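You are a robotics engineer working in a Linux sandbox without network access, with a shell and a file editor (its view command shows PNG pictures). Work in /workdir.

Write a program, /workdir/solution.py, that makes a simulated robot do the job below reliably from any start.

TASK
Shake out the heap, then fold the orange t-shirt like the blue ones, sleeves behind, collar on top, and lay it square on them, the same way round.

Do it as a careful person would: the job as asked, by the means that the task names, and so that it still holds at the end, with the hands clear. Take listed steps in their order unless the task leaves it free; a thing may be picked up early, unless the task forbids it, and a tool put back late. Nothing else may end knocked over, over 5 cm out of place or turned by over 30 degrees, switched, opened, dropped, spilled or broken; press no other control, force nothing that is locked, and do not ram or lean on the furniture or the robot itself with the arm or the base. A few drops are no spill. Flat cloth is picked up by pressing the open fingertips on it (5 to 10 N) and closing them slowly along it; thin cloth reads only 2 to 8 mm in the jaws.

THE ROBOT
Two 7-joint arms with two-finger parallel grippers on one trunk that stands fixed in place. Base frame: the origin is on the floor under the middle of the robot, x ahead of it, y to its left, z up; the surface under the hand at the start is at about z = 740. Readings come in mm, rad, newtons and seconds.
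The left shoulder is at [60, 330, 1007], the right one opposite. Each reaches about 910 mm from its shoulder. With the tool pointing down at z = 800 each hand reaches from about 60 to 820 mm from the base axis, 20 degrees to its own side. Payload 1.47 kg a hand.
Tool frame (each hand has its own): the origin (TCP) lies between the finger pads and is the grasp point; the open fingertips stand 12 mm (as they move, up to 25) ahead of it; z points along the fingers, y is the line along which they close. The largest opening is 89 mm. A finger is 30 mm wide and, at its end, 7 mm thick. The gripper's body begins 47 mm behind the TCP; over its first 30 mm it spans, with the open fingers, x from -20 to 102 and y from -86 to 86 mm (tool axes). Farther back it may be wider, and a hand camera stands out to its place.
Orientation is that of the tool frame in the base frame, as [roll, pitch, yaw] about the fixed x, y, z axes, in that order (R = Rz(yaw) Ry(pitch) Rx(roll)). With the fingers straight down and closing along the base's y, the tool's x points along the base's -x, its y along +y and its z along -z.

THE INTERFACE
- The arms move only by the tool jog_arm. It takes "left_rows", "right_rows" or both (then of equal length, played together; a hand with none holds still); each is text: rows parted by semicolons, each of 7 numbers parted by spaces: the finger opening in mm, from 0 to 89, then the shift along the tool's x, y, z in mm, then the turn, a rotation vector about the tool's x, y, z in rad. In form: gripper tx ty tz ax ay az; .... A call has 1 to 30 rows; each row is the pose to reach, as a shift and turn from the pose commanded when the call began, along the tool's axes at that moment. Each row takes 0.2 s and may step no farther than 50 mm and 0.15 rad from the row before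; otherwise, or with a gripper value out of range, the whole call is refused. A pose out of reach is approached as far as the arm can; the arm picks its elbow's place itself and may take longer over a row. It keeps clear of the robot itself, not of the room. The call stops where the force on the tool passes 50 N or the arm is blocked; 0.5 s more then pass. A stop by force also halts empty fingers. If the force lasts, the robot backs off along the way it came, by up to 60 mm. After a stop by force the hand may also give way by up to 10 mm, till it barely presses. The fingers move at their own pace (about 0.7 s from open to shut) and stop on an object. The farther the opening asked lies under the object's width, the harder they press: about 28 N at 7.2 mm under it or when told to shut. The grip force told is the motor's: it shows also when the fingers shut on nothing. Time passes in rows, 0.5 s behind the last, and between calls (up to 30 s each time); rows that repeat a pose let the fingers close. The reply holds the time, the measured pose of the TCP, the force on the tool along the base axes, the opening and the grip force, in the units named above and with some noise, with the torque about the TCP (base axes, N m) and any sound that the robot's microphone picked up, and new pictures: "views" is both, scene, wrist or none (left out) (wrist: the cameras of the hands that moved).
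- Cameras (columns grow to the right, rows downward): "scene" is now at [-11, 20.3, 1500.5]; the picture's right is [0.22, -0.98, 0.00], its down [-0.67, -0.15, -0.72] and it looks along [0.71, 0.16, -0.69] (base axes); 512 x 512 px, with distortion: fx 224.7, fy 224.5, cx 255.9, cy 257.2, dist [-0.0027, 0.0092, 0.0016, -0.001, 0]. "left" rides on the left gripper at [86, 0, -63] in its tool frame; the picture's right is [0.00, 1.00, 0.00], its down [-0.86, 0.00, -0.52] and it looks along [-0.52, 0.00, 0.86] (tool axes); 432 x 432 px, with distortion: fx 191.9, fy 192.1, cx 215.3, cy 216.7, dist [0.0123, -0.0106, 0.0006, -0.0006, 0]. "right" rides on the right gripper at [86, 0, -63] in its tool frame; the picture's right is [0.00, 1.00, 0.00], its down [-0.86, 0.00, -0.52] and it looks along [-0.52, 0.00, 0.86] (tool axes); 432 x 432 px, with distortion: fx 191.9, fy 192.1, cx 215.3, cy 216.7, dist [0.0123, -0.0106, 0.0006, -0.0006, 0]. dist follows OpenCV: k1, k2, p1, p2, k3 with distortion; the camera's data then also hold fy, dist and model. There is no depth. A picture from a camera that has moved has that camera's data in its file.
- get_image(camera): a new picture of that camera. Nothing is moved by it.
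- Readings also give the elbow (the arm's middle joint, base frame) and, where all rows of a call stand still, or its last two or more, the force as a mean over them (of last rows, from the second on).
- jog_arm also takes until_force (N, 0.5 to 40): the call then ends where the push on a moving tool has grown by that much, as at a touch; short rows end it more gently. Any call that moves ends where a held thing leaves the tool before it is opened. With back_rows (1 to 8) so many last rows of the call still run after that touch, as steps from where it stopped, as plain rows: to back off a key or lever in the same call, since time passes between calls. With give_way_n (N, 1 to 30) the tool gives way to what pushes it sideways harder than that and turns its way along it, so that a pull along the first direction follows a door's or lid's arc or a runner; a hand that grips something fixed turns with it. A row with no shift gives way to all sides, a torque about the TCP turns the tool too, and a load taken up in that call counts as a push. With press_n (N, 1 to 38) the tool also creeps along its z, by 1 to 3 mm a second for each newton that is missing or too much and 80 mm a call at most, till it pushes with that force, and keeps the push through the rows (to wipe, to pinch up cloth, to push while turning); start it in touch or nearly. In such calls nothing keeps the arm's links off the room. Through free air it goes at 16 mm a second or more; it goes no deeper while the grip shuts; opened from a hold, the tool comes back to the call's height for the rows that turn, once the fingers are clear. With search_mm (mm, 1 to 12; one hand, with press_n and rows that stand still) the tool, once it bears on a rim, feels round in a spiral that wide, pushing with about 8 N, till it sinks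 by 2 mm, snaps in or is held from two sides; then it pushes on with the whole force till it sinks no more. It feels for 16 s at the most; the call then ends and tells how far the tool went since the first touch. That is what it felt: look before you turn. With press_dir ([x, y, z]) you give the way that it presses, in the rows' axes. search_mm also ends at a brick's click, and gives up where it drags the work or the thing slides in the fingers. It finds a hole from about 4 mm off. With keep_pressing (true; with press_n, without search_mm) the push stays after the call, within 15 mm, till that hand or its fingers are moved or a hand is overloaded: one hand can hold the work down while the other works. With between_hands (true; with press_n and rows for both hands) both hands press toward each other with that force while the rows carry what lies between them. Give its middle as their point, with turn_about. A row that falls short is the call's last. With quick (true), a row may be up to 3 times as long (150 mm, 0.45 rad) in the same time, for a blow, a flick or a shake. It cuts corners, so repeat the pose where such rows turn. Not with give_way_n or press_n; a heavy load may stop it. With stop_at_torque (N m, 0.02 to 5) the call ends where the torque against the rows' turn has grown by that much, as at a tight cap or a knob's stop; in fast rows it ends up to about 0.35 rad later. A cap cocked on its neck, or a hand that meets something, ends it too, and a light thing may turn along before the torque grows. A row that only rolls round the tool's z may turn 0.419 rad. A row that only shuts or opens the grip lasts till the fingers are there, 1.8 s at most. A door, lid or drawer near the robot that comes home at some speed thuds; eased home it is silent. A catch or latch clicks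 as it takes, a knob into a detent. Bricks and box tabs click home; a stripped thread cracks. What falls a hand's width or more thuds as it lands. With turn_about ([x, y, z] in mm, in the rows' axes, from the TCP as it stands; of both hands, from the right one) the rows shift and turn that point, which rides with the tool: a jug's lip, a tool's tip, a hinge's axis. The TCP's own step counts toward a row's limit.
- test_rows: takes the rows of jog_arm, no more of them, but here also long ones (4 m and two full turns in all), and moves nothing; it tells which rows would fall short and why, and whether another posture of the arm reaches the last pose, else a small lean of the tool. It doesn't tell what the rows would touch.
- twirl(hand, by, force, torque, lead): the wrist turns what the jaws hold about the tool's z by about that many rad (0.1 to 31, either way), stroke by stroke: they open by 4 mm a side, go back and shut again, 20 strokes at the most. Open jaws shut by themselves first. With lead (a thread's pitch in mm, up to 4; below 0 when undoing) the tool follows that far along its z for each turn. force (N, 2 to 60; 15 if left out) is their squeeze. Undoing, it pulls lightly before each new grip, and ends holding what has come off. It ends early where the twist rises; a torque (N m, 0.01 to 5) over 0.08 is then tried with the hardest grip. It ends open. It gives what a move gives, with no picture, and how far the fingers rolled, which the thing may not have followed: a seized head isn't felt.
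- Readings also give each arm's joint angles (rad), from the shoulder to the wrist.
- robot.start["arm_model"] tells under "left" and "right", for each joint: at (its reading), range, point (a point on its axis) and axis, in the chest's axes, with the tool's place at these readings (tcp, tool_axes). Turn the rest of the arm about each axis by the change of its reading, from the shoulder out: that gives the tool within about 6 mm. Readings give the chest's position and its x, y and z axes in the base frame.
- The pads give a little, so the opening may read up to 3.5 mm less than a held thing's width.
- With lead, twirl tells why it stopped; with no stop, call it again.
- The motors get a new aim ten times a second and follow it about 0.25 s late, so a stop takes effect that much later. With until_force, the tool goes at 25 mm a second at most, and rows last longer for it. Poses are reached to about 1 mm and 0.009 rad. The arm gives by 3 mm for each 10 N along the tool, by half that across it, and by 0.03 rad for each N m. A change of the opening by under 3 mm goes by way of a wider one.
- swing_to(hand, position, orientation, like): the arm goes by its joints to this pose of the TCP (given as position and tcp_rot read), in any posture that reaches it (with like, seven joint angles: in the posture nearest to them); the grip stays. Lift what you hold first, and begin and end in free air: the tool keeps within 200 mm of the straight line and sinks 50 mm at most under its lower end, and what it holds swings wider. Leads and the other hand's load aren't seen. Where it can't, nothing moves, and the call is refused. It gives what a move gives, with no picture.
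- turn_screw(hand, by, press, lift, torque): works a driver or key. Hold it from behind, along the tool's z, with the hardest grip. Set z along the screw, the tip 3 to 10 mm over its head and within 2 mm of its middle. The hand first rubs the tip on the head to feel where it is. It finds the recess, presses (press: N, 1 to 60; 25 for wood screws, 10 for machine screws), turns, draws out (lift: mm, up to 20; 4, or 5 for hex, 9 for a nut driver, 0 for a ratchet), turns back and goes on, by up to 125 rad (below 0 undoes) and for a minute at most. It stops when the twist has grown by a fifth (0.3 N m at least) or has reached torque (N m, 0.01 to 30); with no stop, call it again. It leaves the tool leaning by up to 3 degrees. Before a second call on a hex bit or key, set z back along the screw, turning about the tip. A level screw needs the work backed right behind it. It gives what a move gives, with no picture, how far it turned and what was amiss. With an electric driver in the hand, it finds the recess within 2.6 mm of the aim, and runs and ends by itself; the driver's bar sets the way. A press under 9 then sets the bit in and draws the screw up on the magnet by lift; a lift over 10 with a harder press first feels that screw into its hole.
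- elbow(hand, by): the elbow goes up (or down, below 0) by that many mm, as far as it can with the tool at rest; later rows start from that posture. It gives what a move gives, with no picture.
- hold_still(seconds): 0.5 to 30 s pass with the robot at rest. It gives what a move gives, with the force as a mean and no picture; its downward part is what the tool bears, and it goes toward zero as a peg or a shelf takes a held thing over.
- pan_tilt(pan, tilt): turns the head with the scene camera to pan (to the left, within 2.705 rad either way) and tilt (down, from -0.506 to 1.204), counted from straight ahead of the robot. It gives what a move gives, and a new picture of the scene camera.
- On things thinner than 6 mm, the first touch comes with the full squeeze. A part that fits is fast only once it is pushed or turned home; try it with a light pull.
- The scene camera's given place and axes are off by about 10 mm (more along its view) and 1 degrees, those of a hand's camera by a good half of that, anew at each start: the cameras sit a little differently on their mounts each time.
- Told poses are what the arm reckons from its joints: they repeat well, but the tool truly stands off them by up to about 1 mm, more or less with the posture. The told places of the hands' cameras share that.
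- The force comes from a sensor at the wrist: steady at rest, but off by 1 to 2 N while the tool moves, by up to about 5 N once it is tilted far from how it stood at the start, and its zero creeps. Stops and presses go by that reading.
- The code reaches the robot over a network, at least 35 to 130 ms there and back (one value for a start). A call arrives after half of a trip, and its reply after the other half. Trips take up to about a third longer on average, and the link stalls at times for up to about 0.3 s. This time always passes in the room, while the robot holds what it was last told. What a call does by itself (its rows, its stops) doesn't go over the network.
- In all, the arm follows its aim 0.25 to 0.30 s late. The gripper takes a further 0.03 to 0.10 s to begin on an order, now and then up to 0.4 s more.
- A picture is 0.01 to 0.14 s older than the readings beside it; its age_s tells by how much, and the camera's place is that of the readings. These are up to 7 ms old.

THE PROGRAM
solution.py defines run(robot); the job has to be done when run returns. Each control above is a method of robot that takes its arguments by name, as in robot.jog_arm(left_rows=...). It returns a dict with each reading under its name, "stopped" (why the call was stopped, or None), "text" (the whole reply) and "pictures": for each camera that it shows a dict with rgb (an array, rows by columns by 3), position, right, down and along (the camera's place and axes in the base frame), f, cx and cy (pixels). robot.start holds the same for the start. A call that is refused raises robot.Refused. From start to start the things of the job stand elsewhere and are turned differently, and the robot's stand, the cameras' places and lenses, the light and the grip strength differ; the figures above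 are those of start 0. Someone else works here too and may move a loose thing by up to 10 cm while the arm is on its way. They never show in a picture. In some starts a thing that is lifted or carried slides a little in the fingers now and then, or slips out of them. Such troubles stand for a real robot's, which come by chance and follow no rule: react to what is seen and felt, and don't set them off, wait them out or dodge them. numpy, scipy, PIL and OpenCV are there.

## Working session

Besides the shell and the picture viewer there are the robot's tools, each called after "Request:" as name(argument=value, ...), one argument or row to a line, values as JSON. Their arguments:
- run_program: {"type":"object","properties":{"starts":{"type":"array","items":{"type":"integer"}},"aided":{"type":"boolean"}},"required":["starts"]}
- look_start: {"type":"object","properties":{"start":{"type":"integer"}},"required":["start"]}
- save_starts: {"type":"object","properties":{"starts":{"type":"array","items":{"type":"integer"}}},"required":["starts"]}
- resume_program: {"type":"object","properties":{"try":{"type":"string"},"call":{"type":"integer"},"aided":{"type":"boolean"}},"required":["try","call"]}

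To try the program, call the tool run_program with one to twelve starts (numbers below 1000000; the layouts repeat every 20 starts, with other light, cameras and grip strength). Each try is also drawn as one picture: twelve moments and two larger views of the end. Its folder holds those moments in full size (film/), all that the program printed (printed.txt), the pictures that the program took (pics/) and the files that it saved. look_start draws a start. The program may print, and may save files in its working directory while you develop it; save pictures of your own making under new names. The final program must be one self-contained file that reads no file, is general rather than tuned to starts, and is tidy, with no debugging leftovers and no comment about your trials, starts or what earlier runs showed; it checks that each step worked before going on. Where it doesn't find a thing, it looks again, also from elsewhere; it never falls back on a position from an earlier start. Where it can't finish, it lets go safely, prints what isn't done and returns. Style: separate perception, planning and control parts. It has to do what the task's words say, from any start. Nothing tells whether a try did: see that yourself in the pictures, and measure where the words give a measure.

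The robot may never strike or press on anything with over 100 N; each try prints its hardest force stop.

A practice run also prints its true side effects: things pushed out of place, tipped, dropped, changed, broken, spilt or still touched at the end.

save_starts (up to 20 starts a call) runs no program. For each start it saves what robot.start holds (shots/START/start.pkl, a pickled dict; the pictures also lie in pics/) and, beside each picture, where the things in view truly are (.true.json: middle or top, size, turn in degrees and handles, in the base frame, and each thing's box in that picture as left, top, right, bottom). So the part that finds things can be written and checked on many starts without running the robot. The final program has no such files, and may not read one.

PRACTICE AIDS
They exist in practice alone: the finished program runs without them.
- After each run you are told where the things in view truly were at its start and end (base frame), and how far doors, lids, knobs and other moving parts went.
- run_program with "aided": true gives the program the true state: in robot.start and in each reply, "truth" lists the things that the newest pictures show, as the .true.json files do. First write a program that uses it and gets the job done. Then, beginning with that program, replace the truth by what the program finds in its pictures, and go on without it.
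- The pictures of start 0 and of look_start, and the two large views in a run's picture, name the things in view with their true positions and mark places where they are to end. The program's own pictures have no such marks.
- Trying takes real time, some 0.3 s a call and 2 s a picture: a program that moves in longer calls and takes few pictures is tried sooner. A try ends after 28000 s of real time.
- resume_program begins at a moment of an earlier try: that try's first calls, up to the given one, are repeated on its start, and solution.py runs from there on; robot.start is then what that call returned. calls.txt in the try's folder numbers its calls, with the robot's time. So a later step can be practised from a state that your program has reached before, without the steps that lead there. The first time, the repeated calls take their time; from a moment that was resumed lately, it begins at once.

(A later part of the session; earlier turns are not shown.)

```bash
cd /workdir && wc -l src/*.py && cat src/a_geom.py src/b_camera.py src/c_map.py
```

```text
   63 src/a_geom.py
  138 src/b_camera.py
  132 src/c_map.py
  140 src/d_lie.py
   75 src/d_pile.py
  161 src/e_control.py
  205 src/f_skills.py
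   95 src/g_plan.py
  256 src/h_task.py
 1265 total
"""Shake out a heaped t-shirt, fold it like the ones on the pile and lay it on them.

Lengths are in mm and angles in rad, in the robot's base frame.  On a shirt, u runs
across it from its middle line and v runs from the top of the neck towards the hem.
"""
from collections import namedtuple

import cv2
import numpy as np
from scipy import ndimage
from scipy.optimize import least_squares, minimize
from scipy.spatial.transform import Rotation, Slerp

HANDS = ('left', 'right')
SIDE = {'left': 1, 'right': -1}
OTHER = {'left': 'right', 'right': 'left'}
TABLE_Z = 740.0


def unit(vector):
    vector = np.asarray(vector, float)
    return vector / max(np.linalg.norm(vector), 1e-9)


def perp(vector):
    return np.array([-vector[1], vector[0]], float)


def heading(vector):
    return np.arctan2(vector[1], vector[0])


def direction(angle):
    return np.array([np.cos(angle), np.sin(angle)])


def wrap(angle):
    return (angle + np.pi) % (2 * np.pi) - np.pi


def distance(a, b):
    return np.linalg.norm(np.asarray(a, float) - b, axis=-1)


def at(xy, z):
    return np.array([xy[0], xy[1], z], float)


class Frame:
    """A shirt's (u, v) axes on the table: where its neck is and which way its hem lies."""

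    def __init__(self, origin, angle):
        self.origin, self.angle = np.asarray(origin, float), angle
        self.v = direction(angle)
        self.u = perp(self.v)

    def world(self, uv):
        return self.origin + np.asarray(uv, float) @ np.array([self.u, self.v])

    def local(self, xy):
        return (np.asarray(xy, float) - self.origin) @ np.array([self.u, self.v]).T


# ---------------------------------------------------------------------------------------
# Perception: cameras
# ---------------------------------------------------------------------------------------

class View:
    """One picture with its camera; `fix` is the turn and shift of the camera on its mount."""

    def __init__(self, name, picture, fix=(0,) * 6):
        self.name, self.rgb = name, picture['rgb']
        axes = np.array([picture['right'], picture['down'], picture['along']], float).T
        self.position = np.asarray(picture['position'], float) + axes @ np.asarray(fix[3:], float)
        self.axes = axes @ Rotation.from_rotvec(fix[:3]).as_matrix()
        self.focal = np.array([picture['f'], picture.get('fy', picture['f'])])
        self.centre = np.array([picture['cx'], picture['cy']])
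        self.dist = np.asarray(picture.get('dist', [0] * 5), float)

    def slopes(self, points):
        """Tangents of the angles to the right of and below the optical axis."""
        local = (np.asarray(points, float) - self.position) @ self.axes
        return np.clip(local[..., :2] / np.maximum(local[..., 2:], 1e-3), -1.7, 1.7)

    def project(self, points):
        x, y = np.moveaxis(self.slopes(points), -1, 0)
        k1, k2, p1, p2, k3 = self.dist
        r2 = x * x + y * y
        gain = 1 + r2 * (k1 + r2 * (k2 + r2 * k3))
        bent = np.stack([x * gain + 2 * p1 * x * y + p2 * (r2 + 2 * x * x),
                         y * gain + 2 * p2 * x * y + p1 * (r2 + 2 * y * y)], -1)
        return bent * self.focal + self.centre

    def rays(self, pixels):
        normal = ((np.asarray(pixels, float) - self.centre) / self.focal).reshape(-1, 1, 2)
        slopes = cv2.undistortPoints(normal, np.eye(3), self.dist).reshape(-1, 2)
        return np.c_[slopes, np.ones(len(slopes))] @ self.axes.T


def channels(rgb):
    return np.moveaxis(rgb.astype(np.float32), -1, 0)


def is_orange(rgb):
    r, g, b = channels(rgb)
    return (r > 1.25 * g) & (r > 1.6 * b) & (r > 45) & (g > 0.9 * b)


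def is_green(rgb):
    r, g, b = channels(rgb)
    return (g - 0.7 * r - 0.3 * b > 0.12 * g) & (g > 0.93 * b) & (g > 12)


def is_blue(rgb):
    r, g, b = channels(rgb)
    return (b > 1.2 * g) & (b > 1.45 * r) & (b > 35)


def is_white(rgb, cloth_red):
    """The print's white, judged against the brightness of the cloth round it."""
    r, g, b = channels(rgb)
    return (b > 0.62 * r) & (g > 0.72 * r) & (r > 0.62 * cloth_red)


def largest_blob(mask):
    labels, count = ndimage.label(mask)
    if count == 0:
        return mask
    return labels == 1 + np.argmax(np.bincount(labels.ravel())[1:])


def table_rim(rgb):
    """Sub-pixel points on the outline of the green table top."""
    smooth = cv2.GaussianBlur(rgb.astype(np.float32), (0, 0), 0.8)
    greenness = smooth @ np.array([-0.7, 1.0, -0.3], np.float32)
    mask = cv2.morphologyEx(is_green(smooth).astype(np.uint8), cv2.MORPH_OPEN, np.ones((5, 5)))
    offsets = np.arange(-4, 4.1, 0.5)
    found = [np.zeros((0, 2))]
    for contour in cv2.findContours(mask, cv2.RETR_EXTERNAL, cv2.CHAIN_APPROX_NONE)[0]:
        points = contour[:, 0].astype(float)
        if len(points) < 200:
            continue
        normals = (np.roll(points, -5, 0) - np.roll(points, 5, 0))[:, ::-1] * [-1, 1]
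        normals /= np.linalg.norm(normals, axis=1, keepdims=True) + 1e-9
        inside = (points.min(1) > 6) & (points.max(1) < len(mask) - 7)
        points, normals = points[inside][::3], normals[inside][::3]
        probes = points[:, None] + normals[:, None] * offsets[:, None]
        profile = ndimage.map_coordinates(greenness, [probes[..., 1], probes[..., 0]], order=1)
        inner, outer = profile[:, :3].mean(1), profile[:, -3:].mean(1)
        clean = (inner > 8) & (outer < 0.4 * inner) & (outer > -0.5 * inner)
        share = (profile - outer[:, None])[clean] / (inner - outer)[clean, None]
        found.append(points[clean] + normals[clean] * (0.5 * share.sum(1) - 4.25)[:, None])
    return np.vstack(found)


def calibrate(views):
    """Mounting errors of all cameras, from the table's outline being one flat rectangle.

    Returns the fix of each camera and the table's near, far, right and left edge.
    """
    names = HANDS + ('scene',)
    spread = np.array([[0.008] * 3 + [4, 4, 8]] * 2 + [[0.014] * 3 + [8, 8, 16]])
    rims = [(view, table_rim(view.rgb)) for view in views]
    rims = [(view, view.rays(rim) @ view.axes) for view, rim in rims if len(rim) > 10]

    def on_table(x):
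        fixes = dict(zip(names, x[:18].reshape(3, 6) * spread))
        points, pixel = [], []
        for view, local in rims:
            fix = fixes[view.name]
            rays = local @ (view.axes @ Rotation.from_rotvec(fix[:3]).as_matrix()).T
            eye = view.position + view.axes @ fix[3:]
            fall = np.maximum(-rays[:, 2], 0.05)
            depth = (eye[2] - TABLE_Z) / fall
            points.append(eye[:2] + rays[:, :2] * depth[:, None])
            pixel.append(depth * np.linalg.norm(rays, axis=1) / fall / view.focal[0])
        along = direction(x[22])
        return np.vstack(points) @ np.array([along, perp(along)]).T, np.concatenate(pixel)

    points, _ = on_table(np.zeros(23))
    edges = []
    for axis in (0, 1):
        low, high = np.percentile(points[:, axis], [0.5, 99.5])
        edges += [np.median(points[abs(points[:, axis] - end) < 45, axis]) for end in (low, high)]
    x = np.r_[np.zeros(18), edges, 0]
    for gate in (40, 15, 6):
        points, pixel = on_table(x)
        gaps = abs(points[:, [0, 0, 1, 1]] - x[18:22])
        edge = gaps.argmin(1)
        near = np.flatnonzero(gaps.min(1) < gate * np.maximum(1, pixel / 3))

        def residuals(x):
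            miss = (on_table(x)[0][near, edge[near] // 2] - x[18 + edge[near]]) / pixel[near]
            soft = gate / 8
            robust = np.sign(miss) * soft * np.sqrt(np.log1p((miss / soft) ** 2))
            return np.r_[robust, 0.8 * x[:18], (x[18:22] - edges) / 200, x[22] / 0.2]

        x = least_squares(residuals, x, x_scale=np.r_[np.ones(18), [5] * 4, 0.005], max_nfev=15).x
    return dict(zip(names, x[:18].reshape(3, 6) * spread)), x[18:22]


# ---------------------------------------------------------------------------------------
# Perception: the table from above
# ---------------------------------------------------------------------------------------

CELL = 2.0
MAP_ORIGIN = np.array([200.0, -720.0])
MAP_SHAPE = (440, 680)
MAP_XY = MAP_ORIGIN + CELL * np.moveaxis(np.indices(MAP_SHAPE), 0, -1)


def gripper_mask(view):
    """The pixels of a hand camera that its own gripper may hide."""
    below = (np.indices(view.rgb.shape[:2])[0] - view.centre[1]) / view.focal[1]
    plain = is_orange(view.rgb) | is_green(view.rgb) | is_blue(view.rgb)
    other = ndimage.binary_opening(~plain & (below > 0.1), iterations=2)
    mask = ndimage.binary_propagation(below > 0.7, mask=other | (below > 0.7))
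    return ndimage.binary_dilation(mask, iterations=3).astype(np.uint8)


def rectify(view, z):
    """The picture laid on the level plane z, and the cells that the camera sees there."""
    points = np.dstack([MAP_XY, np.full(MAP_SHAPE, z)])
    pixels = view.project(points).astype(np.float32)
    seen = (pixels.min(-1) > 1) & (pixels.max(-1) < len(view.rgb) - 2)
    rgb = cv2.remap(view.rgb, pixels[..., 0], pixels[..., 1], cv2.INTER_LINEAR)
    if view.name in HANDS:
        seen &= cv2.remap(gripper_mask(view), pixels[..., 0], pixels[..., 1], cv2.INTER_NEAREST) == 0
    return rgb, seen


def outline(mask):
    """The outer boundary of the largest blob, as points on the table."""
    contours = cv2.findContours(mask.astype(np.uint8), cv2.RETR_EXTERNAL, cv2.CHAIN_APPROX_NONE)[0]
    if not contours:
        return np.zeros((0, 2))
    return MAP_ORIGIN + CELL * max(contours, key=cv2.contourArea)[:, 0, ::-1]


class TopView:
    """What lies on the table, from one or more views; the earlier views take precedence."""

    def __init__(self, views, z=TABLE_Z + 4):
        self.rgb = np.zeros(MAP_SHAPE + (3,), np.uint8)
        self.seen = np.zeros(MAP_SHAPE, bool)
        for view in views:
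            rgb, seen = rectify(view, z)
            self.rgb[seen & ~self.seen] = rgb[seen & ~self.seen]
            self.seen |= seen
        orange = largest_blob(ndimage.binary_opening(is_orange(self.rgb)))
        red, green, _ = channels(self.rgb)
        orange = ndimage.binary_dilation(orange, iterations=3, mask=red > 1.12 * green)
        self.cloth, self.print = orange, np.zeros(MAP_SHAPE, bool)
        if orange.any():
            hull = cv2.convexHull(np.argwhere(orange)[:, ::-1].astype(np.int32))
            within = cv2.fillConvexPoly(np.zeros(MAP_SHAPE, np.uint8), hull, 1) > 0
            white = within & is_white(self.rgb, np.median(self.rgb[orange][:, 0]))
            white &= ~is_green(self.rgb)
            closed = ndimage.binary_closing(orange | white, iterations=2)
            self.cloth = largest_blob(ndimage.binary_fill_holes(closed))
            self.print = white & ~orange & ndimage.binary_fill_holes(orange)
        self.points = MAP_XY[self.cloth]
        self.outline = outline(self.cloth)
        self.area = len(self.points) * CELL ** 2

    def edge(self, near, outward, span=45, half_width=15):
        """Where the cloth ends, going outward along a finger's track through `near`."""
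        along = (self.points - near) @ outward
        track = (abs((self.points - near) @ perp(outward)) < half_width) & (abs(along) < span)
        if track.sum() < 12 or along[track].max() > span - 2 * CELL:
            return None
        return near + outward * (np.sort(along[track])[-3] + CELL / 2)

    def extreme(self, outward, near=None, radius=80):
        """The point of the outline that stands out farthest in a direction."""
        points = self.outline
        if near is not None and (distance(points, near) < radius).any():
            points = points[distance(points, near) < radius]
        along = points @ outward
        return points[along > along.max() - 2.5].mean(0)


# ---------------------------------------------------------------------------------------
# Perception: the shirt and the pile
# ---------------------------------------------------------------------------------------

NECK, SHOULDER, CUFF_TOP = (52, 0), (171, 52), (253, 98)
CUFF_LOW, ARMPIT, HEM = (213, 191), (171, 191), (171, 484)
HALF_SHIRT = np.array([(20, 10), NECK, (62, 14), SHOULDER, CUFF_TOP, CUFF_LOW, ARMPIT, HEM], float)
SHIRT = np.vstack([HALF_SHIRT, HALF_SHIRT[::-1] * [-1, 1]])
NECKLINE = np.array([(6, 14), (20, 12), (40, 7), (57, 0), (70, 9), (95, 21)], float)
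SHIRT_AREA = cv2.contourArea(SHIRT.astype(np.float32))


def draw(polygons, shrink=1):
    """A mask of the map's cells inside any of the polygons."""
    canvas = np.zeros((MAP_SHAPE[0] // shrink, MAP_SHAPE[1] // shrink), np.uint8)
    for polygon in polygons:
        if len(polygon) > 2:
            cells = (polygon - MAP_ORIGIN)[:, ::-1] / (CELL * shrink)
            cv2.fillPoly(canvas, [np.round(cells * 16).astype(np.int32)], 1, shift=4)
    return canvas > 0


def overlap(a, b):
    return np.count_nonzero(a & b) / max(np.count_nonzero(a | b), 1)


def refine(cost, guess, steps, rounds=150):
    guess = np.asarray(guess, float)
    simplex = np.vstack([guess, guess + np.diag(steps)])
    best = minimize(cost, guess, method='Nelder-Mead',
                    options={'initial_simplex': simplex, 'maxfev': rounds, 'xatol': 0.05})
    return best.fun, best.x


def fit_outline(mask, polygon, angles, within=True):
    """The frame in which a polygon covers a mask best `within` a region, and how well it does."""
    middle = MAP_XY[mask].mean(0)
    moments = cv2.moments(polygon.astype(np.float32))
    centroid = np.array([moments['m10'], moments['m01']]) / moments['m00']

    def frame(x):
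        return Frame(Frame(x[:2], x[2]).world(-centroid), x[2])

    def cost(x):
        return -overlap(mask & within, draw([frame(x).world(polygon)]) & within)

    guesses = sorted((np.r_[middle, angle] for angle in angles), key=cost)[:2]
    score, best = min((refine(cost, guess, [8, 8, 0.06]) for guess in guesses), key=lambda r: r[0])
    return frame(best), -score
```

```bash
cd /workdir && cat src/d_lie.py src/d_pile.py
```

```text
Lie = namedtuple('Lie', 'kind corners')
Lie.__doc__ = "Two free corners of the shirt, of the kind 'hem' or 'cuffs'."


def fold_along(a, b, stays):
    """The shirt's outline when folded along a-b, with the side of the point `stays` left in place."""
    normal = unit(perp(b - a))
    normal *= np.sign((stays - a) @ normal)
    sheet = Frame((400, 0), 0)
    cells = sheet.local(MAP_XY[draw([sheet.world(SHIRT)])])
    cells -= 2 * np.minimum((cells - a) @ normal, 0)[:, None] * normal
    mask = np.zeros(MAP_SHAPE, bool)
    mask[tuple(np.round((sheet.world(cells) - MAP_ORIGIN) / CELL).astype(int).T)] = True
    border = sheet.local(outline(ndimage.binary_closing(mask, iterations=2)))
    return cv2.approxPolyDP(border.astype(np.float32), 3, True)[:, 0].astype(float)


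def patterns():
    """The outlines that the shirt takes when laid down from two of its corners.

    Each comes with the corners to go on by, and with whether the body lies plain in it.
    """
    flip = np.array([-1.0, 1.0])
    hem, cuffs = Lie('hem', np.array([HEM, HEM * flip])), Lie('cuffs', np.array([CUFF_TOP, CUFF_TOP * flip]))
    yield SHIRT, hem, True
    for held, other, stays, lie in (
            (CUFF_TOP, CUFF_TOP, HEM, hem), (CUFF_LOW, CUFF_LOW, HEM, hem),
            (CUFF_TOP, CUFF_LOW, HEM, hem), (CUFF_TOP, SHOULDER, HEM, hem),
            (HEM, NECK, HEM * flip, hem), (HEM, SHOULDER, HEM * flip, hem),
            (HEM, CUFF_TOP, CUFF_TOP, cuffs)):
        shape = fold_along(np.array(held, float), other * flip, stays)
        yield shape, lie, stays is HEM
        if held != other:
            yield shape * flip, lie, stays is HEM


def evenly(curve, step=4.0):
    """Points at even steps along a curve, as complex numbers."""
    length = np.r_[0, np.cumsum(distance(curve[1:], curve[:-1]))]
    return np.interp(np.linspace(0, length[-1], round(length[-1] / step) + 1), length, curve @ [1, 1j])


def ripples(curves):
    """How far the points of each curve lie to its side, with its overall bend played down."""
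    chords = curves[:, -1:] - curves[:, :1]
    aside = np.imag((curves - curves[:, :1]) * np.conj(chords)) / np.maximum(abs(chords), 1)
    bends = np.vander(np.linspace(-1, 1, curves.shape[1]), 4)
    return aside - 0.8 * aside @ (bends @ np.linalg.pinv(bends))


def find_cuffs(top):
    """The sleeves' tips, found along the outline from the notch of the neck; None without one."""
    border = ndimage.gaussian_filter1d(top.outline, 1.5, axis=0, mode='wrap')
    border = evenly(np.vstack([border, border[:1]]))[:-1]
    if np.imag(np.conj(border) * np.roll(border, -1)).sum() < 0:
        border = border[::-1]
    notch = evenly(np.vstack([NECKLINE[::-1] * [-1, 1], NECKLINE]))
    stretches = np.array([np.roll(border, len(notch) // 2 - i)[:len(notch)] for i in range(len(border))])
    misfit = np.std(ripples(stretches) - ripples(notch[None]), axis=1)
    if misfit.min() > 1.8:
        return None
    border = np.roll(border, -misfit.argmin())
    chords = np.roll(border, -12) - np.roll(border, 12)
    bulge = -np.imag((border - np.roll(border, 12)) * np.conj(chords)) / np.maximum(abs(chords), 1)
    tips = [border[steps[bulge[steps].argmax()]] for steps in (np.arange(45, 85), -np.arange(45, 85))]
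    return [np.array([tip.real, tip.imag]) for tip in tips]


def recognise(top):
    """Pairs of corners to lift the shirt by, the surest first; a mere heap has none."""
    if top.area < 0.45 * SHIRT_AREA:
        return []
    fits = [(*fit_outline(top.cloth, shape, np.arange(0, 2 * np.pi, 0.25)), lie, plain)
            for shape, lie, plain in patterns()]
    frame, score, (kind, corners), plain = max(fits, key=lambda fit: fit[1])
    outward = {'hem': (1, 1), 'cuffs': (1, -0.3)}[kind]
    fitted = Lie(kind, [top.extreme(frame.u * outward[0] * np.sign(corner[0]) + frame.v * outward[1],
                                    frame.world(corner)) for corner in corners])
    cuffs = find_cuffs(top)
    lies = [Lie('cuffs', cuffs)] if cuffs else []
    if score > 0.75:
        lies.insert(0 if plain and score > 0.85 else 1, fitted)
    return lies


def shows_print(top):
    return np.count_nonzero(top.print) * CELL ** 2 > 700


def find_neck(top, frame):
    """The point between both tips of the collar, which are sought near where `frame` has them."""
    return np.mean([top.extreme(0.1 * side * frame.u - frame.v, frame.world((side * NECK[0], 0)), 35)
                    for side in (1, -1)], 0)


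def shoulder_drop(top, frame):
    """How far below the neck the cloth begins on the lower of the two shoulders."""
    u, v = frame.local(top.points).T
    return max(v[abs(u - shoulder) < 5].min(initial=1000) for shoulder in (-115, 115))


def find_laid_out(top, hem):
    """The frame of the shirt that trails from the middle of its raised hem, and how well it fits."""
    frame, score = fit_outline(top.cloth, SHIRT, [0], MAP_XY[..., 0] < hem[0] - 120)
    neck = find_neck(top, frame)
    return Frame(neck, heading(hem - neck)), score


def find_half_folded(top, frame):
    """The frame of the shirt that is folded in half, square to its fold, and its length."""
    border = frame.local(top.outline)
    fold = border[(abs(border[:, 0]) < 130) & (border[:, 1] > 170)]
    if len(fold) < 50:
        return frame, 0
    frame = Frame(frame.origin, frame.angle - np.arctan(np.polyfit(*fold.T, 1)[0]))
    u, v = frame.local(top.points).T
    neck, end = np.percentile(v[abs(u) < 100], [0.1, 99.5])
    middle = np.percentile(u[v > end - 40], [0.5, 99.5]).mean()
    return Frame(frame.world((middle, neck)), frame.angle), end - neck


Packet = namedtuple('Packet', 'frame width length fill')
Packet.__doc__ = 'A folded shirt: `frame` is at the middle of its collar edge, with v towards its fold.'


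def bounding_box(points, angle):
    """The middle, angle and size of the tightest rectangle whose v axis is near `angle`."""
    def extent(turn, spare):
        return np.percentile(Frame((0, 0), turn).local(points), [spare, 100 - spare], axis=0)

    angle = min(angle + np.arange(-0.3, 0.3, 0.01), key=lambda turn: np.diff(extent(turn, 1), axis=0).prod())
    low, high = extent(angle, 0.05)
    return Frame((0, 0), angle).world((low + high) / 2), angle, high - low + CELL


def find_packet(top, angle):
    middle, angle, (width, length) = bounding_box(top.points, angle)
    return Packet(Frame(middle - direction(angle) * length / 2, angle), width, length, top.area / (width * length))


Pile = namedtuple('Pile', 'frame width length top print outline')
Pile.__doc__ = """The top shirt of the pile: `frame` is at its middle, with v towards its collar.

`top` is the height of its print; the print's middle and the outline are given in that frame.
"""


def colour_blob(view, colour, z):
    """The picture laid on the plane z, the cells seen there, and the shirt of that colour or None."""
    rgb, seen = rectify(view, z)
    mask = colour(rgb) & seen
    blob = ndimage.binary_dilation(largest_blob(ndimage.binary_opening(mask, iterations=2)), iterations=6, mask=mask)
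    return rgb, seen, blob if blob.sum() * CELL ** 2 > 15000 else None


def pile_masks(view, colour, z):
    """A folded shirt and the frame of its print, or None if they are not wholly in view."""
    rgb, seen, blob = colour_blob(view, colour, z)
    if blob is None:
        return None
    hull = draw([cv2.convexHull(MAP_XY[blob].astype(np.float32))[:, 0]])
    paleness = channels(rgb).min(0)
    white = hull & (paleness > (np.median(paleness[blob]) + np.percentile(paleness[hull], 97)) / 2)
    shirt = ndimage.binary_fill_holes(ndimage.binary_closing(blob | white, iterations=2))
    patch = largest_blob(ndimage.binary_opening(ndimage.binary_fill_holes(white), iterations=6))
    if not patch.any() or not seen[ndimage.binary_dilation(shirt, iterations=3)].all():
        return None
    return shirt, patch


def find_pile(views, colour):
    """The pile's top shirt from two views, whose parallax gives its height; None if it is hidden."""
    level = TABLE_Z + 55
    masks = [pile_masks(view, colour, level) for view in views]
    if None in masks:
        return None
    spots = [MAP_XY[patch].mean(0) for _, patch in masks]
    slopes = [(view.position[:2] - spot) / (view.position[2] - level) for view, spot in zip(views, spots)]
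    closing = slopes[0] - slopes[1]
    top = level + (spots[1] - spots[0]) @ closing / (closing @ closing)
    masks = [pile_masks(view, colour, top - 5) for view in views]
    if None in masks:
        return None
    shirt, patch = masks[0][0] & masks[1][0], MAP_XY[masks[0][1] | masks[1][1]]
    if not shirt.any():
        return None
    up = np.linalg.eigh(np.cov(patch.T))[1][:, 0]
    up *= np.sign(up @ (MAP_XY[shirt].mean(0) - patch.mean(0)))
    middle, angle, size = bounding_box(MAP_XY[shirt], heading(up))
    frame = Frame(middle, angle)
    return Pile(frame, *size, top, frame.local(patch.mean(0)), frame.local(outline(shirt)))


def bulge(shirt):
    """How far anything stands out from the two sides and the fold of a folded shirt."""
    u, v = shirt.outline.T
    sides = abs(v + 20) < 0.35 * shirt.length
    edges = ((u, sides & (u > 0)), (-u, sides & (u < 0)), (-v, (abs(u) < 0.4 * shirt.width) & (v < 0)))
    return max(out.max() - np.median(out[edge]) if edge.any() else np.inf for out, edge in edges)


def find_fault(shirt, pile):
    """What keeps the shirt that was laid on the pile from being neat, or None."""
    size, wanted = np.array([shirt.width, shirt.length]), np.array([pile.width, pile.length])
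    border = pile.frame.local(shirt.frame.world(shirt.outline))
    faults = {
        'is not of the size of the blue ones': abs(size - wanted).max() > 21,
        'is not square on the pile': (abs([border.min(0) + wanted / 2, border.max(0) - wanted / 2]).max() > 21
                                      or abs(wrap(shirt.frame.angle - pile.frame.angle)) > 0.12),
        'is not a rectangle': cv2.contourArea(shirt.outline.astype(np.float32)) < 0.86 * size.prod(),
        'has something sticking out': bulge(shirt) > 14,
        'does not show its collar in the middle': distance(shirt.print - (0, shirt.length / 2),
                                                           pile.print - (0, pile.length / 2)) > 20,
        'is not smooth': shirt.top - pile.top > 48}
    return next((fault for fault, found in faults.items() if found), None)
```

```bash
cd /workdir && cat src/e_control.py src/f_skills.py
```

```text
# ---------------------------------------------------------------------------------------
# Control: the arms
# ---------------------------------------------------------------------------------------

TIP = 25.0                      # the shut fingertips stand this far ahead of the TCP
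WRIST_TO_TIP = 271.6
SHOULDERS = {hand: np.array([60.0, 330.0 * SIDE[hand], 1007.0]) for hand in HANDS}
DOWNWARD = Rotation.from_matrix(np.diag([-1.0, 1.0, -1.0]))

Goal = namedtuple('Goal', 'tip yaw grip lean', defaults=(None,) * 4)
Goal.__doc__ = """Where the fingertips go; `lean` is the way and angle that they point off straight down.

What is left out stays as it is, but a new place without a lean means an upright hand.
"""


def pointing(lean):
    angle = np.linalg.norm(lean)
    return np.r_[np.asarray(lean) * np.sinc(angle / np.pi), -np.cos(angle)]


def stretch(hand, tip, axis):
    """How far the arm is stretched with the tool along `axis`, as a share of its reach."""
    wrist = np.asarray(tip) - WRIST_TO_TIP * axis - SHOULDERS[hand]
    along = wrist @ axis
    return np.hypot(np.linalg.norm(wrist - along * axis) - 76, along) / 632


def tool_rotation(hand, state):
    """The tool's turn for (x, y, z, yaw, lean x, lean y), leaning outward as reach needs."""
    wanted = Rotation.from_rotvec([state[5], -state[4], 0]) * Rotation.from_euler('z', state[3]) * DOWNWARD
    axis = wanted.apply([0, 0, 1.0])
    if stretch(hand, state[:3], axis) < 1:
        return wanted
    hinge = at(-perp(unit(state[:2] - SHOULDERS[hand][:2])), 0)
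    angles = np.arange(0, 1.7, 0.01)[:, None]
    axes = (axis * np.cos(angles) + np.cross(hinge, axis) * np.sin(angles)
            + hinge * (hinge @ axis) * (1 - np.cos(angles)))
    needs = np.array([stretch(hand, state[:3], leant) for leant in axes])
    least = np.argmax(needs < 1) if needs.min() < 1 else needs.argmin()
    return Rotation.from_rotvec(hinge * angles[least]) * wanted


def lean_of(rotation):
    axis = rotation.apply([0, 0, 1.0])
    return unit(axis[:2]) * np.arccos(np.clip(-axis[2], -1, 1))


class Arms:
    """Moves both hands along lists of goals and keeps the latest readings."""

    def __init__(self, robot):
        self.robot, self.readings = robot, dict(robot.start)
        self.grip = {hand: round(self.width(hand)) if self.width(hand) > 20 else 0 for hand in HANDS}
        self.state, self.rotation = {}, {}
        for hand in HANDS:
            self.adopt(hand, SIDE[hand] * (self.readings[hand + '_joint angles'][6] + 2.6))

    def width(self, hand):
        return self.readings[hand + '_width']

    def force(self, hand):
        return np.array(self.readings[hand + '_ft_force'])

    def turn(self, hand):
        return Rotation.from_euler('xyz', self.readings[hand + '_tcp_rot'])

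    def tip(self, hand):
        return np.array(self.readings[hand + '_position']) + self.turn(hand).apply([0, 0, TIP])

    def adopt(self, hand, yaw_near):
        """Take the measured pose as the commanded one."""
        rotation = self.rotation[hand] = self.turn(hand)
        lean = lean_of(rotation)
        yaw = heading((Rotation.from_rotvec([-lean[1], lean[0], 0]) * rotation).apply([-1.0, 0, 0]))
        self.state[hand] = np.r_[self.tip(hand), yaw_near + wrap(yaw - yaw_near), lean]

    def aim(self, hand, state, goal):
        """The state that a goal leads to."""
        state = state.copy()
        if goal.tip is not None:
            state[:3], state[4:] = goal.tip, 0
        if goal.yaw is not None:
            state[3] = goal.yaw
        if goal.lean is not None:
            state[4:] = goal.lean
        return state

    def path(self, goals, step, turn):
        """Rows of (state, rotation, grip) for each hand, played together."""
        state, rotation, grip = dict(self.state), dict(self.rotation), dict(self.grip)
        rows = {hand: [] for hand in goals}
        for leg in range(max(map(len, goals.values()))):
            ends, turns, cost = {}, {}, 1e-9
            for hand, way in goals.items():
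                goal = way[min(leg, len(way) - 1)]
                ends[hand] = self.aim(hand, state[hand], goal)
                grip[hand] = grip[hand] if goal.grip is None else goal.grip
                length = distance(ends[hand][:3], state[hand][:3])
                keys = Rotation.concatenate([rotation[hand]] + [
                    tool_rotation(hand, between) for between in np.linspace(state[hand], ends[hand], 9)[1:]])
                turns[hand] = Slerp(np.linspace(0, 1, 9), keys)
                cost = np.maximum(cost, (keys[:-1].inv() * keys[1:]).magnitude() / turn)
                cost = np.maximum(cost, length / 8 / step)
            total = np.r_[0, np.cumsum(cost)]
            count = max(1, int(np.ceil(total[-1] - 1e-4)))
            for share in np.interp(np.arange(1, count + 1) / count * total[-1], total, np.linspace(0, 1, 9)):
                for hand in goals:
                    rotation[hand] = turns[hand](share)
                    rows[hand].append((state[hand] + (ends[hand] - state[hand]) * share, rotation[hand], grip[hand]))
            state = ends
        return rows

    def row_text(self, hand, rows):
        back = self.rotation[hand].inv()
        start = self.state[hand][:3] - self.rotation[hand].apply([0, 0, TIP])
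        numbers = [[grip, *back.apply(state[:3] - rotation.apply([0, 0, TIP]) - start),
                    *(back * rotation).as_rotvec()] for state, rotation, grip in rows]
        return '; '.join(' '.join(f'{n:.4f}' for n in row) for row in numbers)

    def is_off(self, hand):
        return (distance(self.state[hand][:3], self.tip(hand)) > 6
                or (self.rotation[hand].inv() * self.turn(hand)).magnitude() > 0.04)

    def move(self, goals, step=45.0, **options):
        """Follow the goals of each hand at `step` mm a row; tells whether all were reached."""
        if step > 45:
            options['quick'] = True
        rows = self.path(goals, step, 0.36 if step > 45 else 0.125)
        for first in range(0, len(next(iter(rows.values()))), 30):
            part = {hand: way[first:first + 30] for hand, way in rows.items()}
            texts = {hand + '_rows': self.row_text(hand, way) for hand, way in part.items()}
            self.readings.update(self.robot.jog_arm(**texts, **options))
            stopped = self.readings['stopped']
            for hand, way in part.items():
                state, self.rotation[hand], self.grip[hand] = way[-1]
                self.state[hand] = state.copy()
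                if 'press_n' in options:
                    give = 0.3 * abs(self.force(hand)[2]) * self.rotation[hand].apply([0, 0, 1.0])
                    self.state[hand][:3] = self.tip(hand) + give
            if not stopped and any(map(self.is_off, part)):
                self.readings.update(self.robot.hold_still(seconds=0.5))
            astray = [hand for hand in part if stopped or self.is_off(hand)]
            for hand in astray:
                self.adopt(hand, self.state[hand][3])
            if astray:
                return False
        return True

    def swing(self, hand, goal, like):
        """Go by the joints to an upright pose, in the posture nearest to `like`."""
        rotation = Rotation.from_euler('z', goal.yaw) * DOWNWARD
        try:
            self.readings.update(self.robot.swing_to(
                hand=hand, position=(goal.tip - rotation.apply([0, 0, TIP])).tolist(),
                orientation=rotation.as_euler('xyz').tolist(), like=like))
        except self.robot.Refused:
            return
        self.adopt(hand, goal.yaw)


# ---------------------------------------------------------------------------------------
# Control: looking, pinching and letting go
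# ---------------------------------------------------------------------------------------

EMPTY_JAWS = 0.9
PINCH_FORCE = 7
ELBOW_UP = [-0.2, -0.5, 0.0, 2.2, 0.0, 1.4, -0.2]
Grasp = namedtuple('Grasp', 'edge inward depth thickness yaw dip', defaults=(18, 3, None, 0.0))
Grasp.__doc__ = 'A pinch of the last `depth` mm of cloth at `edge`, closing along `inward`.'


class Setback(Exception):
    """A step did not work, and the shirt has to be looked at afresh."""


def closing_yaw(hand, way):
    """The yaw near the middle of the wrist's range at which the jaws close along `way`."""
    yaw = heading(way) - np.pi / 2
    return yaw + np.pi * np.round((SIDE[hand] * (np.pi + 0.3) - yaw) / np.pi)


def level_lean(hand, tip, closing):
    """The least lean that reaches `tip` and keeps both fingertips at one height."""
    way = perp(closing)
    way *= np.sign(way @ (tip[:2] - SHOULDERS[hand][:2]))
    for angle in np.arange(0, 0.9, 0.02):
        if stretch(hand, tip, pointing(way * angle)) < 0.99:
            return way * angle
    return None


class Hands:
    """The robot's basic skills with cloth."""

    def __init__(self, robot):
        self.robot, self.arms = robot, Arms(robot)
        self.fixes = {name: np.zeros(6) for name in HANDS + ('scene',)}
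        self.table, self.pan = None, None

    def view(self, name):
        return View(name, self.robot.get_image(camera=name)['pictures'][name], self.fixes[name])

    def glance(self, pan=0.0):
        """A view of the table from the head."""
        if pan != self.pan:
            self.robot.pan_tilt(pan=pan, tilt=0.8)
            self.pan = pan
        return self.view('scene')

    def parked(self, hand):
        return Goal((400, 400 * SIDE[hand], 1050), np.pi * SIDE[hand], 40)

    def park(self, *hands):
        """Take hands out of the way, and bring arms that have wandered back to elbow-up."""
        hands = [hand for hand in hands if distance(self.arms.state[hand][:3], self.parked(hand).tip) > 5]
        if hands:
            self.arms.move({hand: [self.parked(hand)] for hand in hands}, step=120)
        for hand in hands:
            if np.abs(np.array(self.arms.readings[hand + '_joint angles']) - ELBOW_UP).max() > 0.7:
                self.arms.swing(hand, self.parked(hand), ELBOW_UP)

    def calibrate(self):
        views = []
        for (x, y, z), yaw, lean in (((430, 350, 1060), 0.5, 0), ((400, 400, 900), 1, 0.1),
                                     ((430, 380, 920), 1.5, 0), ((520, 350, 1060), 1, 0.45)):
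            self.arms.move({hand: [Goal((x, y * SIDE[hand], z), yaw * np.pi * SIDE[hand], 89, (lean, 0))]
                            for hand in HANDS}, step=120)
            views += [self.view(hand) for hand in HANDS]
        self.fixes, self.table = calibrate(views + [self.glance()])

    def look(self, centre, height=480, hand=None):
        """The table round `centre`, seen from `height` above it by a hand's camera."""
        hand = hand or ('left' if centre[1] > -40 else 'right')
        tip = (np.clip(centre[0] - 55 - 0.1 * height, 300, 600), centre[1], TABLE_Z + height - 112)
        self.park(*HANDS)
        self.arms.move({hand: [Goal(tip, np.pi * SIDE[hand], 89, (0.35, 0))]}, step=120)
        return self.view(hand)

    def holds(self, hand):
        return EMPTY_JAWS < self.arms.width(hand) < 20

    def carry(self, goals, step=45.0):
        """Move hands that hold the cloth, and make sure that they still do."""
        if not self.arms.move(goals, step) and all(map(self.holds, goals)):
            self.arms.move({hand: way[-1:] for hand, way in goals.items()}, min(step, 45))
        if not all(map(self.holds, goals)):
            raise Setback('the cloth slipped out of the fingers')

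    def pinch(self, grasps):
        """Pinch until each hand has cloth, deeper after a miss; returns the points that are held."""
        held = {}
        for deeper in (0, 9, 18):
            grasps = {hand: grasp._replace(depth=grasp.depth + min(deeper, 9))
                      for hand, grasp in grasps.items() if hand not in held}
            for hand, edge in self.pinch_once(grasps).items():
                if self.holds(hand):
                    held[hand] = edge + grasps[hand].inward * grasps[hand].depth
            if all(hand in held for hand in grasps):
                return held
        raise Setback('the fingers did not get the cloth')

    def pinch_once(self, grasps, floor=TABLE_Z, margin=14):
        """Pinch up the cloth's edge, with the outer finger sweeping in along the bare table."""
        poses = {}
        for hand, grasp in grasps.items():
            lean = level_lean(hand, at(grasp.edge + grasp.inward * 10, floor), grasp.inward)
            if lean is None:
                raise Setback('the cloth is out of reach')
            yaw = closing_yaw(hand, grasp.inward) if grasp.yaw is None else grasp.yaw
            poses[hand] = yaw, lean, grasp.depth + margin + 7

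        def goal(hand, edge, height, shut=0.0):
            grasp, (yaw, lean, opening) = grasps[hand], poses[hand]
            sine = np.sin(np.linalg.norm(lean))
            opening *= 1 - shut
            xy = edge + grasp.inward * (grasp.depth - opening / 2) + unit(lean) * min(25 * sine, 10)
            step = opening / 2 * np.sin(grasp.dip)
            z = floor + 15 * sine + max(step + 1, grasp.thickness - step) + height
            return Goal(at(xy, z), yaw, opening, lean + grasp.inward * grasp.dip)

        if not self.arms.move({hand: [goal(hand, grasp.edge, 56)] for hand, grasp in grasps.items()}, step=100):
            raise Setback('the hand could not get over the cloth')
        edges = {}
        for hand, grasp in grasps.items():
            close_up = TopView([self.view(hand)], floor + grasp.thickness)
            edges[hand] = close_up.edge(grasp.edge, -grasp.inward)
            if edges[hand] is None:
                raise Setback('the cloth is not where it was')
        self.arms.move({hand: [goal(hand, edges[hand], 16), goal(hand, edges[hand], 0)]
                        for hand, grasp in grasps.items()}, step=40)
        strokes = (0, 0, 0.04, 0.28, 0.52, 0.76, 0.92, 1)
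        self.arms.move({hand: [goal(hand, edges[hand], 0, shut) for shut in strokes]
                        for hand, grasp in grasps.items()}, press_n=PINCH_FORCE)
        return edges

    def let_go(self, away, opening=22, slide=30):
        """Open a little and draw each hand out level, which strokes the pinched edge flat."""
        goals = {}
        for hand, way in away.items():
            tip, lean = self.arms.state[hand][:3], self.arms.state[hand][4:]
            goals[hand] = [Goal(tip + at(way * along, up), None, opening, lean)
                           for along, up in ((2, 1), (4, 2), (slide / 2, 2), (slide, 3), (slide + 10, 45))]
        self.arms.move(goals, step=45)

    def turn_over(self, moves, rise=0.3, tilt=0.55):
        """Carry pinched edges over in an arc; `moves` has each hand's end point and yaw."""
        goals = {}
        for hand, (end, yaw) in moves.items():
            start = self.arms.state[hand]
            chord = end - start[:3]
            goals[hand] = []
            for angle in np.linspace(0, np.pi, 6)[1:]:
                share = (1 - np.cos(angle)) / 2
                height = rise * np.linalg.norm(chord) * np.sin(angle) + 10 * (share < 1)
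                lean = start[4:] * (1 - share) - unit(chord[:2]) * tilt * share
                goals[hand].append(Goal(start[:3] + chord * share + [0, 0, height],
                                        start[3] + (yaw - start[3]) * share, None, lean))
        self.carry(goals, step=35)

    def open(self, *hands):
        """Let go of whatever is held, and lift the hands off it."""
        goals = {}
        for hand in hands:
            tip, lean = self.arms.state[hand][:3], self.arms.state[hand][4:]
            goals[hand] = [Goal(grip=40)] * 2 + [Goal(at(tip, max(tip[2], TABLE_Z + 160)), lean=lean)]
        if goals:
            self.arms.move(goals, step=60)


class Span:
    """Both hands, holding the cloth between them."""

    def __init__(self, hands):
        self.hands, self.arms = hands, hands.arms
        left, right = (self.arms.state[hand][:3] for hand in HANDS)
        self.middle, self.width = (left + right) / 2, distance(left[:2], right[:2])
        self.angle = heading(left - right) - np.pi / 2
        self.yaws = {hand: self.arms.state[hand][3] - self.angle for hand in HANDS}

    def goals(self, stations):
        """Each station has the (x, y, z) of the middle and the way that the span faces."""
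        return {hand: [Goal(at((x, y) + perp(direction(angle)) * SIDE[hand] * self.width / 2, z),
                            SIDE[hand] * np.clip(SIDE[hand] * (self.yaws[hand] + angle), 0.2, 5.0))
                       for x, y, z, angle in stations] for hand in HANDS}

    def go(self, *stations, step=45.0):
        way = []
        for station in stations:
            legs = int(abs(station[3] - self.angle) / 0.4) + 1
            way += list(np.linspace(np.r_[self.middle, self.angle], station, legs + 1)[1:])
            self.middle, self.angle = np.array(station[:3], float), station[3]
        self.hands.carry(self.goals(way), step)

    def tighten(self, widest, slack):
        """Part the hands until the cloth is taut, then ease it by `slack`."""
        self.width = widest
        self.arms.move(self.goals([(*self.middle, self.angle)]), step=6, until_force=3)
        self.width = distance(*(self.arms.tip(hand) for hand in HANDS)) - slack

    def shake(self):
        high = (*self.middle, self.angle)
        low = (*(self.middle + [25, 0, -70]), self.angle)
        self.go(high, low, high, low, high, high, high, step=100)
```

```bash
cd /workdir && cat src/g_plan.py
```

```text
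# ---------------------------------------------------------------------------------------
# Planning
# ---------------------------------------------------------------------------------------

HEM_GRIP = 16                   # a hem is held this far in from its corners
HEM_SPAN = 315
CREASE = 94                     # the sides are turned over about this line
REACH = 910                     # from a shoulder to the fingertips
PACKET_INSET = 28
PACKET_DIP = 0.34
PACKET_THICK = 8
PACKET_YAW = {'left': 0.5 * np.pi, 'right': -1.5 * np.pi}
PACKET_GRIP = 34                # so much of the packet's fold goes into the jaws


def yaw_near(way, wanted):
    """The yaw nearest to `wanted` at which the jaws close along `way`."""
    yaw = heading(way) - np.pi / 2
    return yaw + np.pi * np.round((wanted - yaw) / np.pi)


def tip_grasp(top, tip, depth=22):
    """A pinch at a point that stands out from the cloth."""
    inward = unit(top.points[distance(top.points, tip) < 55].mean(0) - tip)
    return Grasp(tip, inward, depth, 5)


def can_pinch(hand, grasp, table):
    x, y = grasp.edge - grasp.inward * 25
    return (table[0] + 5 < x and table[2] < y < table[3]
            and level_lean(hand, at(grasp.edge, TABLE_Z), grasp.inward) is not None)


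def plan_heap_grasp(top, table, skip):
    """The hand and pinch for the heap's most outstanding tip, passing over `skip` of them."""
    tips = top.outline[np.argsort(-distance(top.outline, top.points.mean(0)))]
    choices = []
    while len(tips):
        grasp = tip_grasp(top, tips[0])
        choices += [(hand, grasp) for hand in HANDS if can_pinch(hand, grasp, table)][:1]
        tips = tips[distance(tips, tips[0]) > 50]
    if not choices:
        raise Setback('the shirt is out of reach')
    return choices[skip % len(choices)]


def left_first(points, facing=0.0):
    return sorted(points, key=lambda point: -point @ perp(direction(facing)))


def plan_cuff_grasps(top, cuffs):
    return {hand: tip_grasp(top, cuff) for hand, cuff in zip(HANDS, left_first(cuffs))}


def plan_hem_grasps(top, corners, facing=0.0, yaws=(0.5 * np.pi, -1.2 * np.pi)):
    """Pinches just inside both corners of the hem, for a span that faces that way."""
    left, right = left_first(corners, facing)
    along = unit(left - right)
    inward = perp(along) * np.sign(perp(along) @ (top.points.mean(0) - left))
    return {hand: Grasp(corner - SIDE[hand] * along * HEM_GRIP, inward, yaw=yaw_near(inward, yaw))
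            for hand, corner, yaw in zip(HANDS, (left, right), yaws)}


def plan_side_grasp(top, frame, side):
    """The pinch on a sleeve that takes the whole side of the half-folded shirt with it."""
    edge = top.edge(frame.world((side * 200, 120)), side * frame.u, span=90)
    if edge is None:
        raise Setback('a side of the shirt is not where it should be')
    return Grasp(edge, -side * frame.u, 22, 4)


def plan_packet_grasps(top, packet):
    """Pinches at both ends of the packet's fold, where the folded sides lie on it."""
    frame = packet.frame
    local = frame.local(top.points)
    right, left = np.percentile(local[local[:, 1] > packet.length - 50, 0], [0.5, 99.5])
    return {hand: Grasp(frame.world((u, packet.length)), -frame.v, PACKET_GRIP, PACKET_THICK, PACKET_YAW[hand] + frame.angle, PACKET_DIP)
            for hand, u in zip(HANDS, (left - PACKET_INSET, right + PACKET_INSET))}


def plan_packet_way(frame, across, stations):
    """Goals for the hands that hold the packet's fold; each station has v, z and a lean along v."""
    return {hand: [Goal(at(frame.world((across[hand], v)), z), PACKET_YAW[hand] + frame.angle, None,
                        frame.v * lean - frame.u * SIDE[hand] * 0.25)
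                   for v, z, lean in stations] for hand in HANDS}


def plan_shortfall(target, across, z):
    """How far short of the `target` frame's origin the hands have to stay, for their reach."""
    for short in range(0, 200, 4):
        if all(distance(at(target.world((across[hand], -short)), z), SHOULDERS[hand]) < REACH for hand in HANDS):
            break
    return short
```

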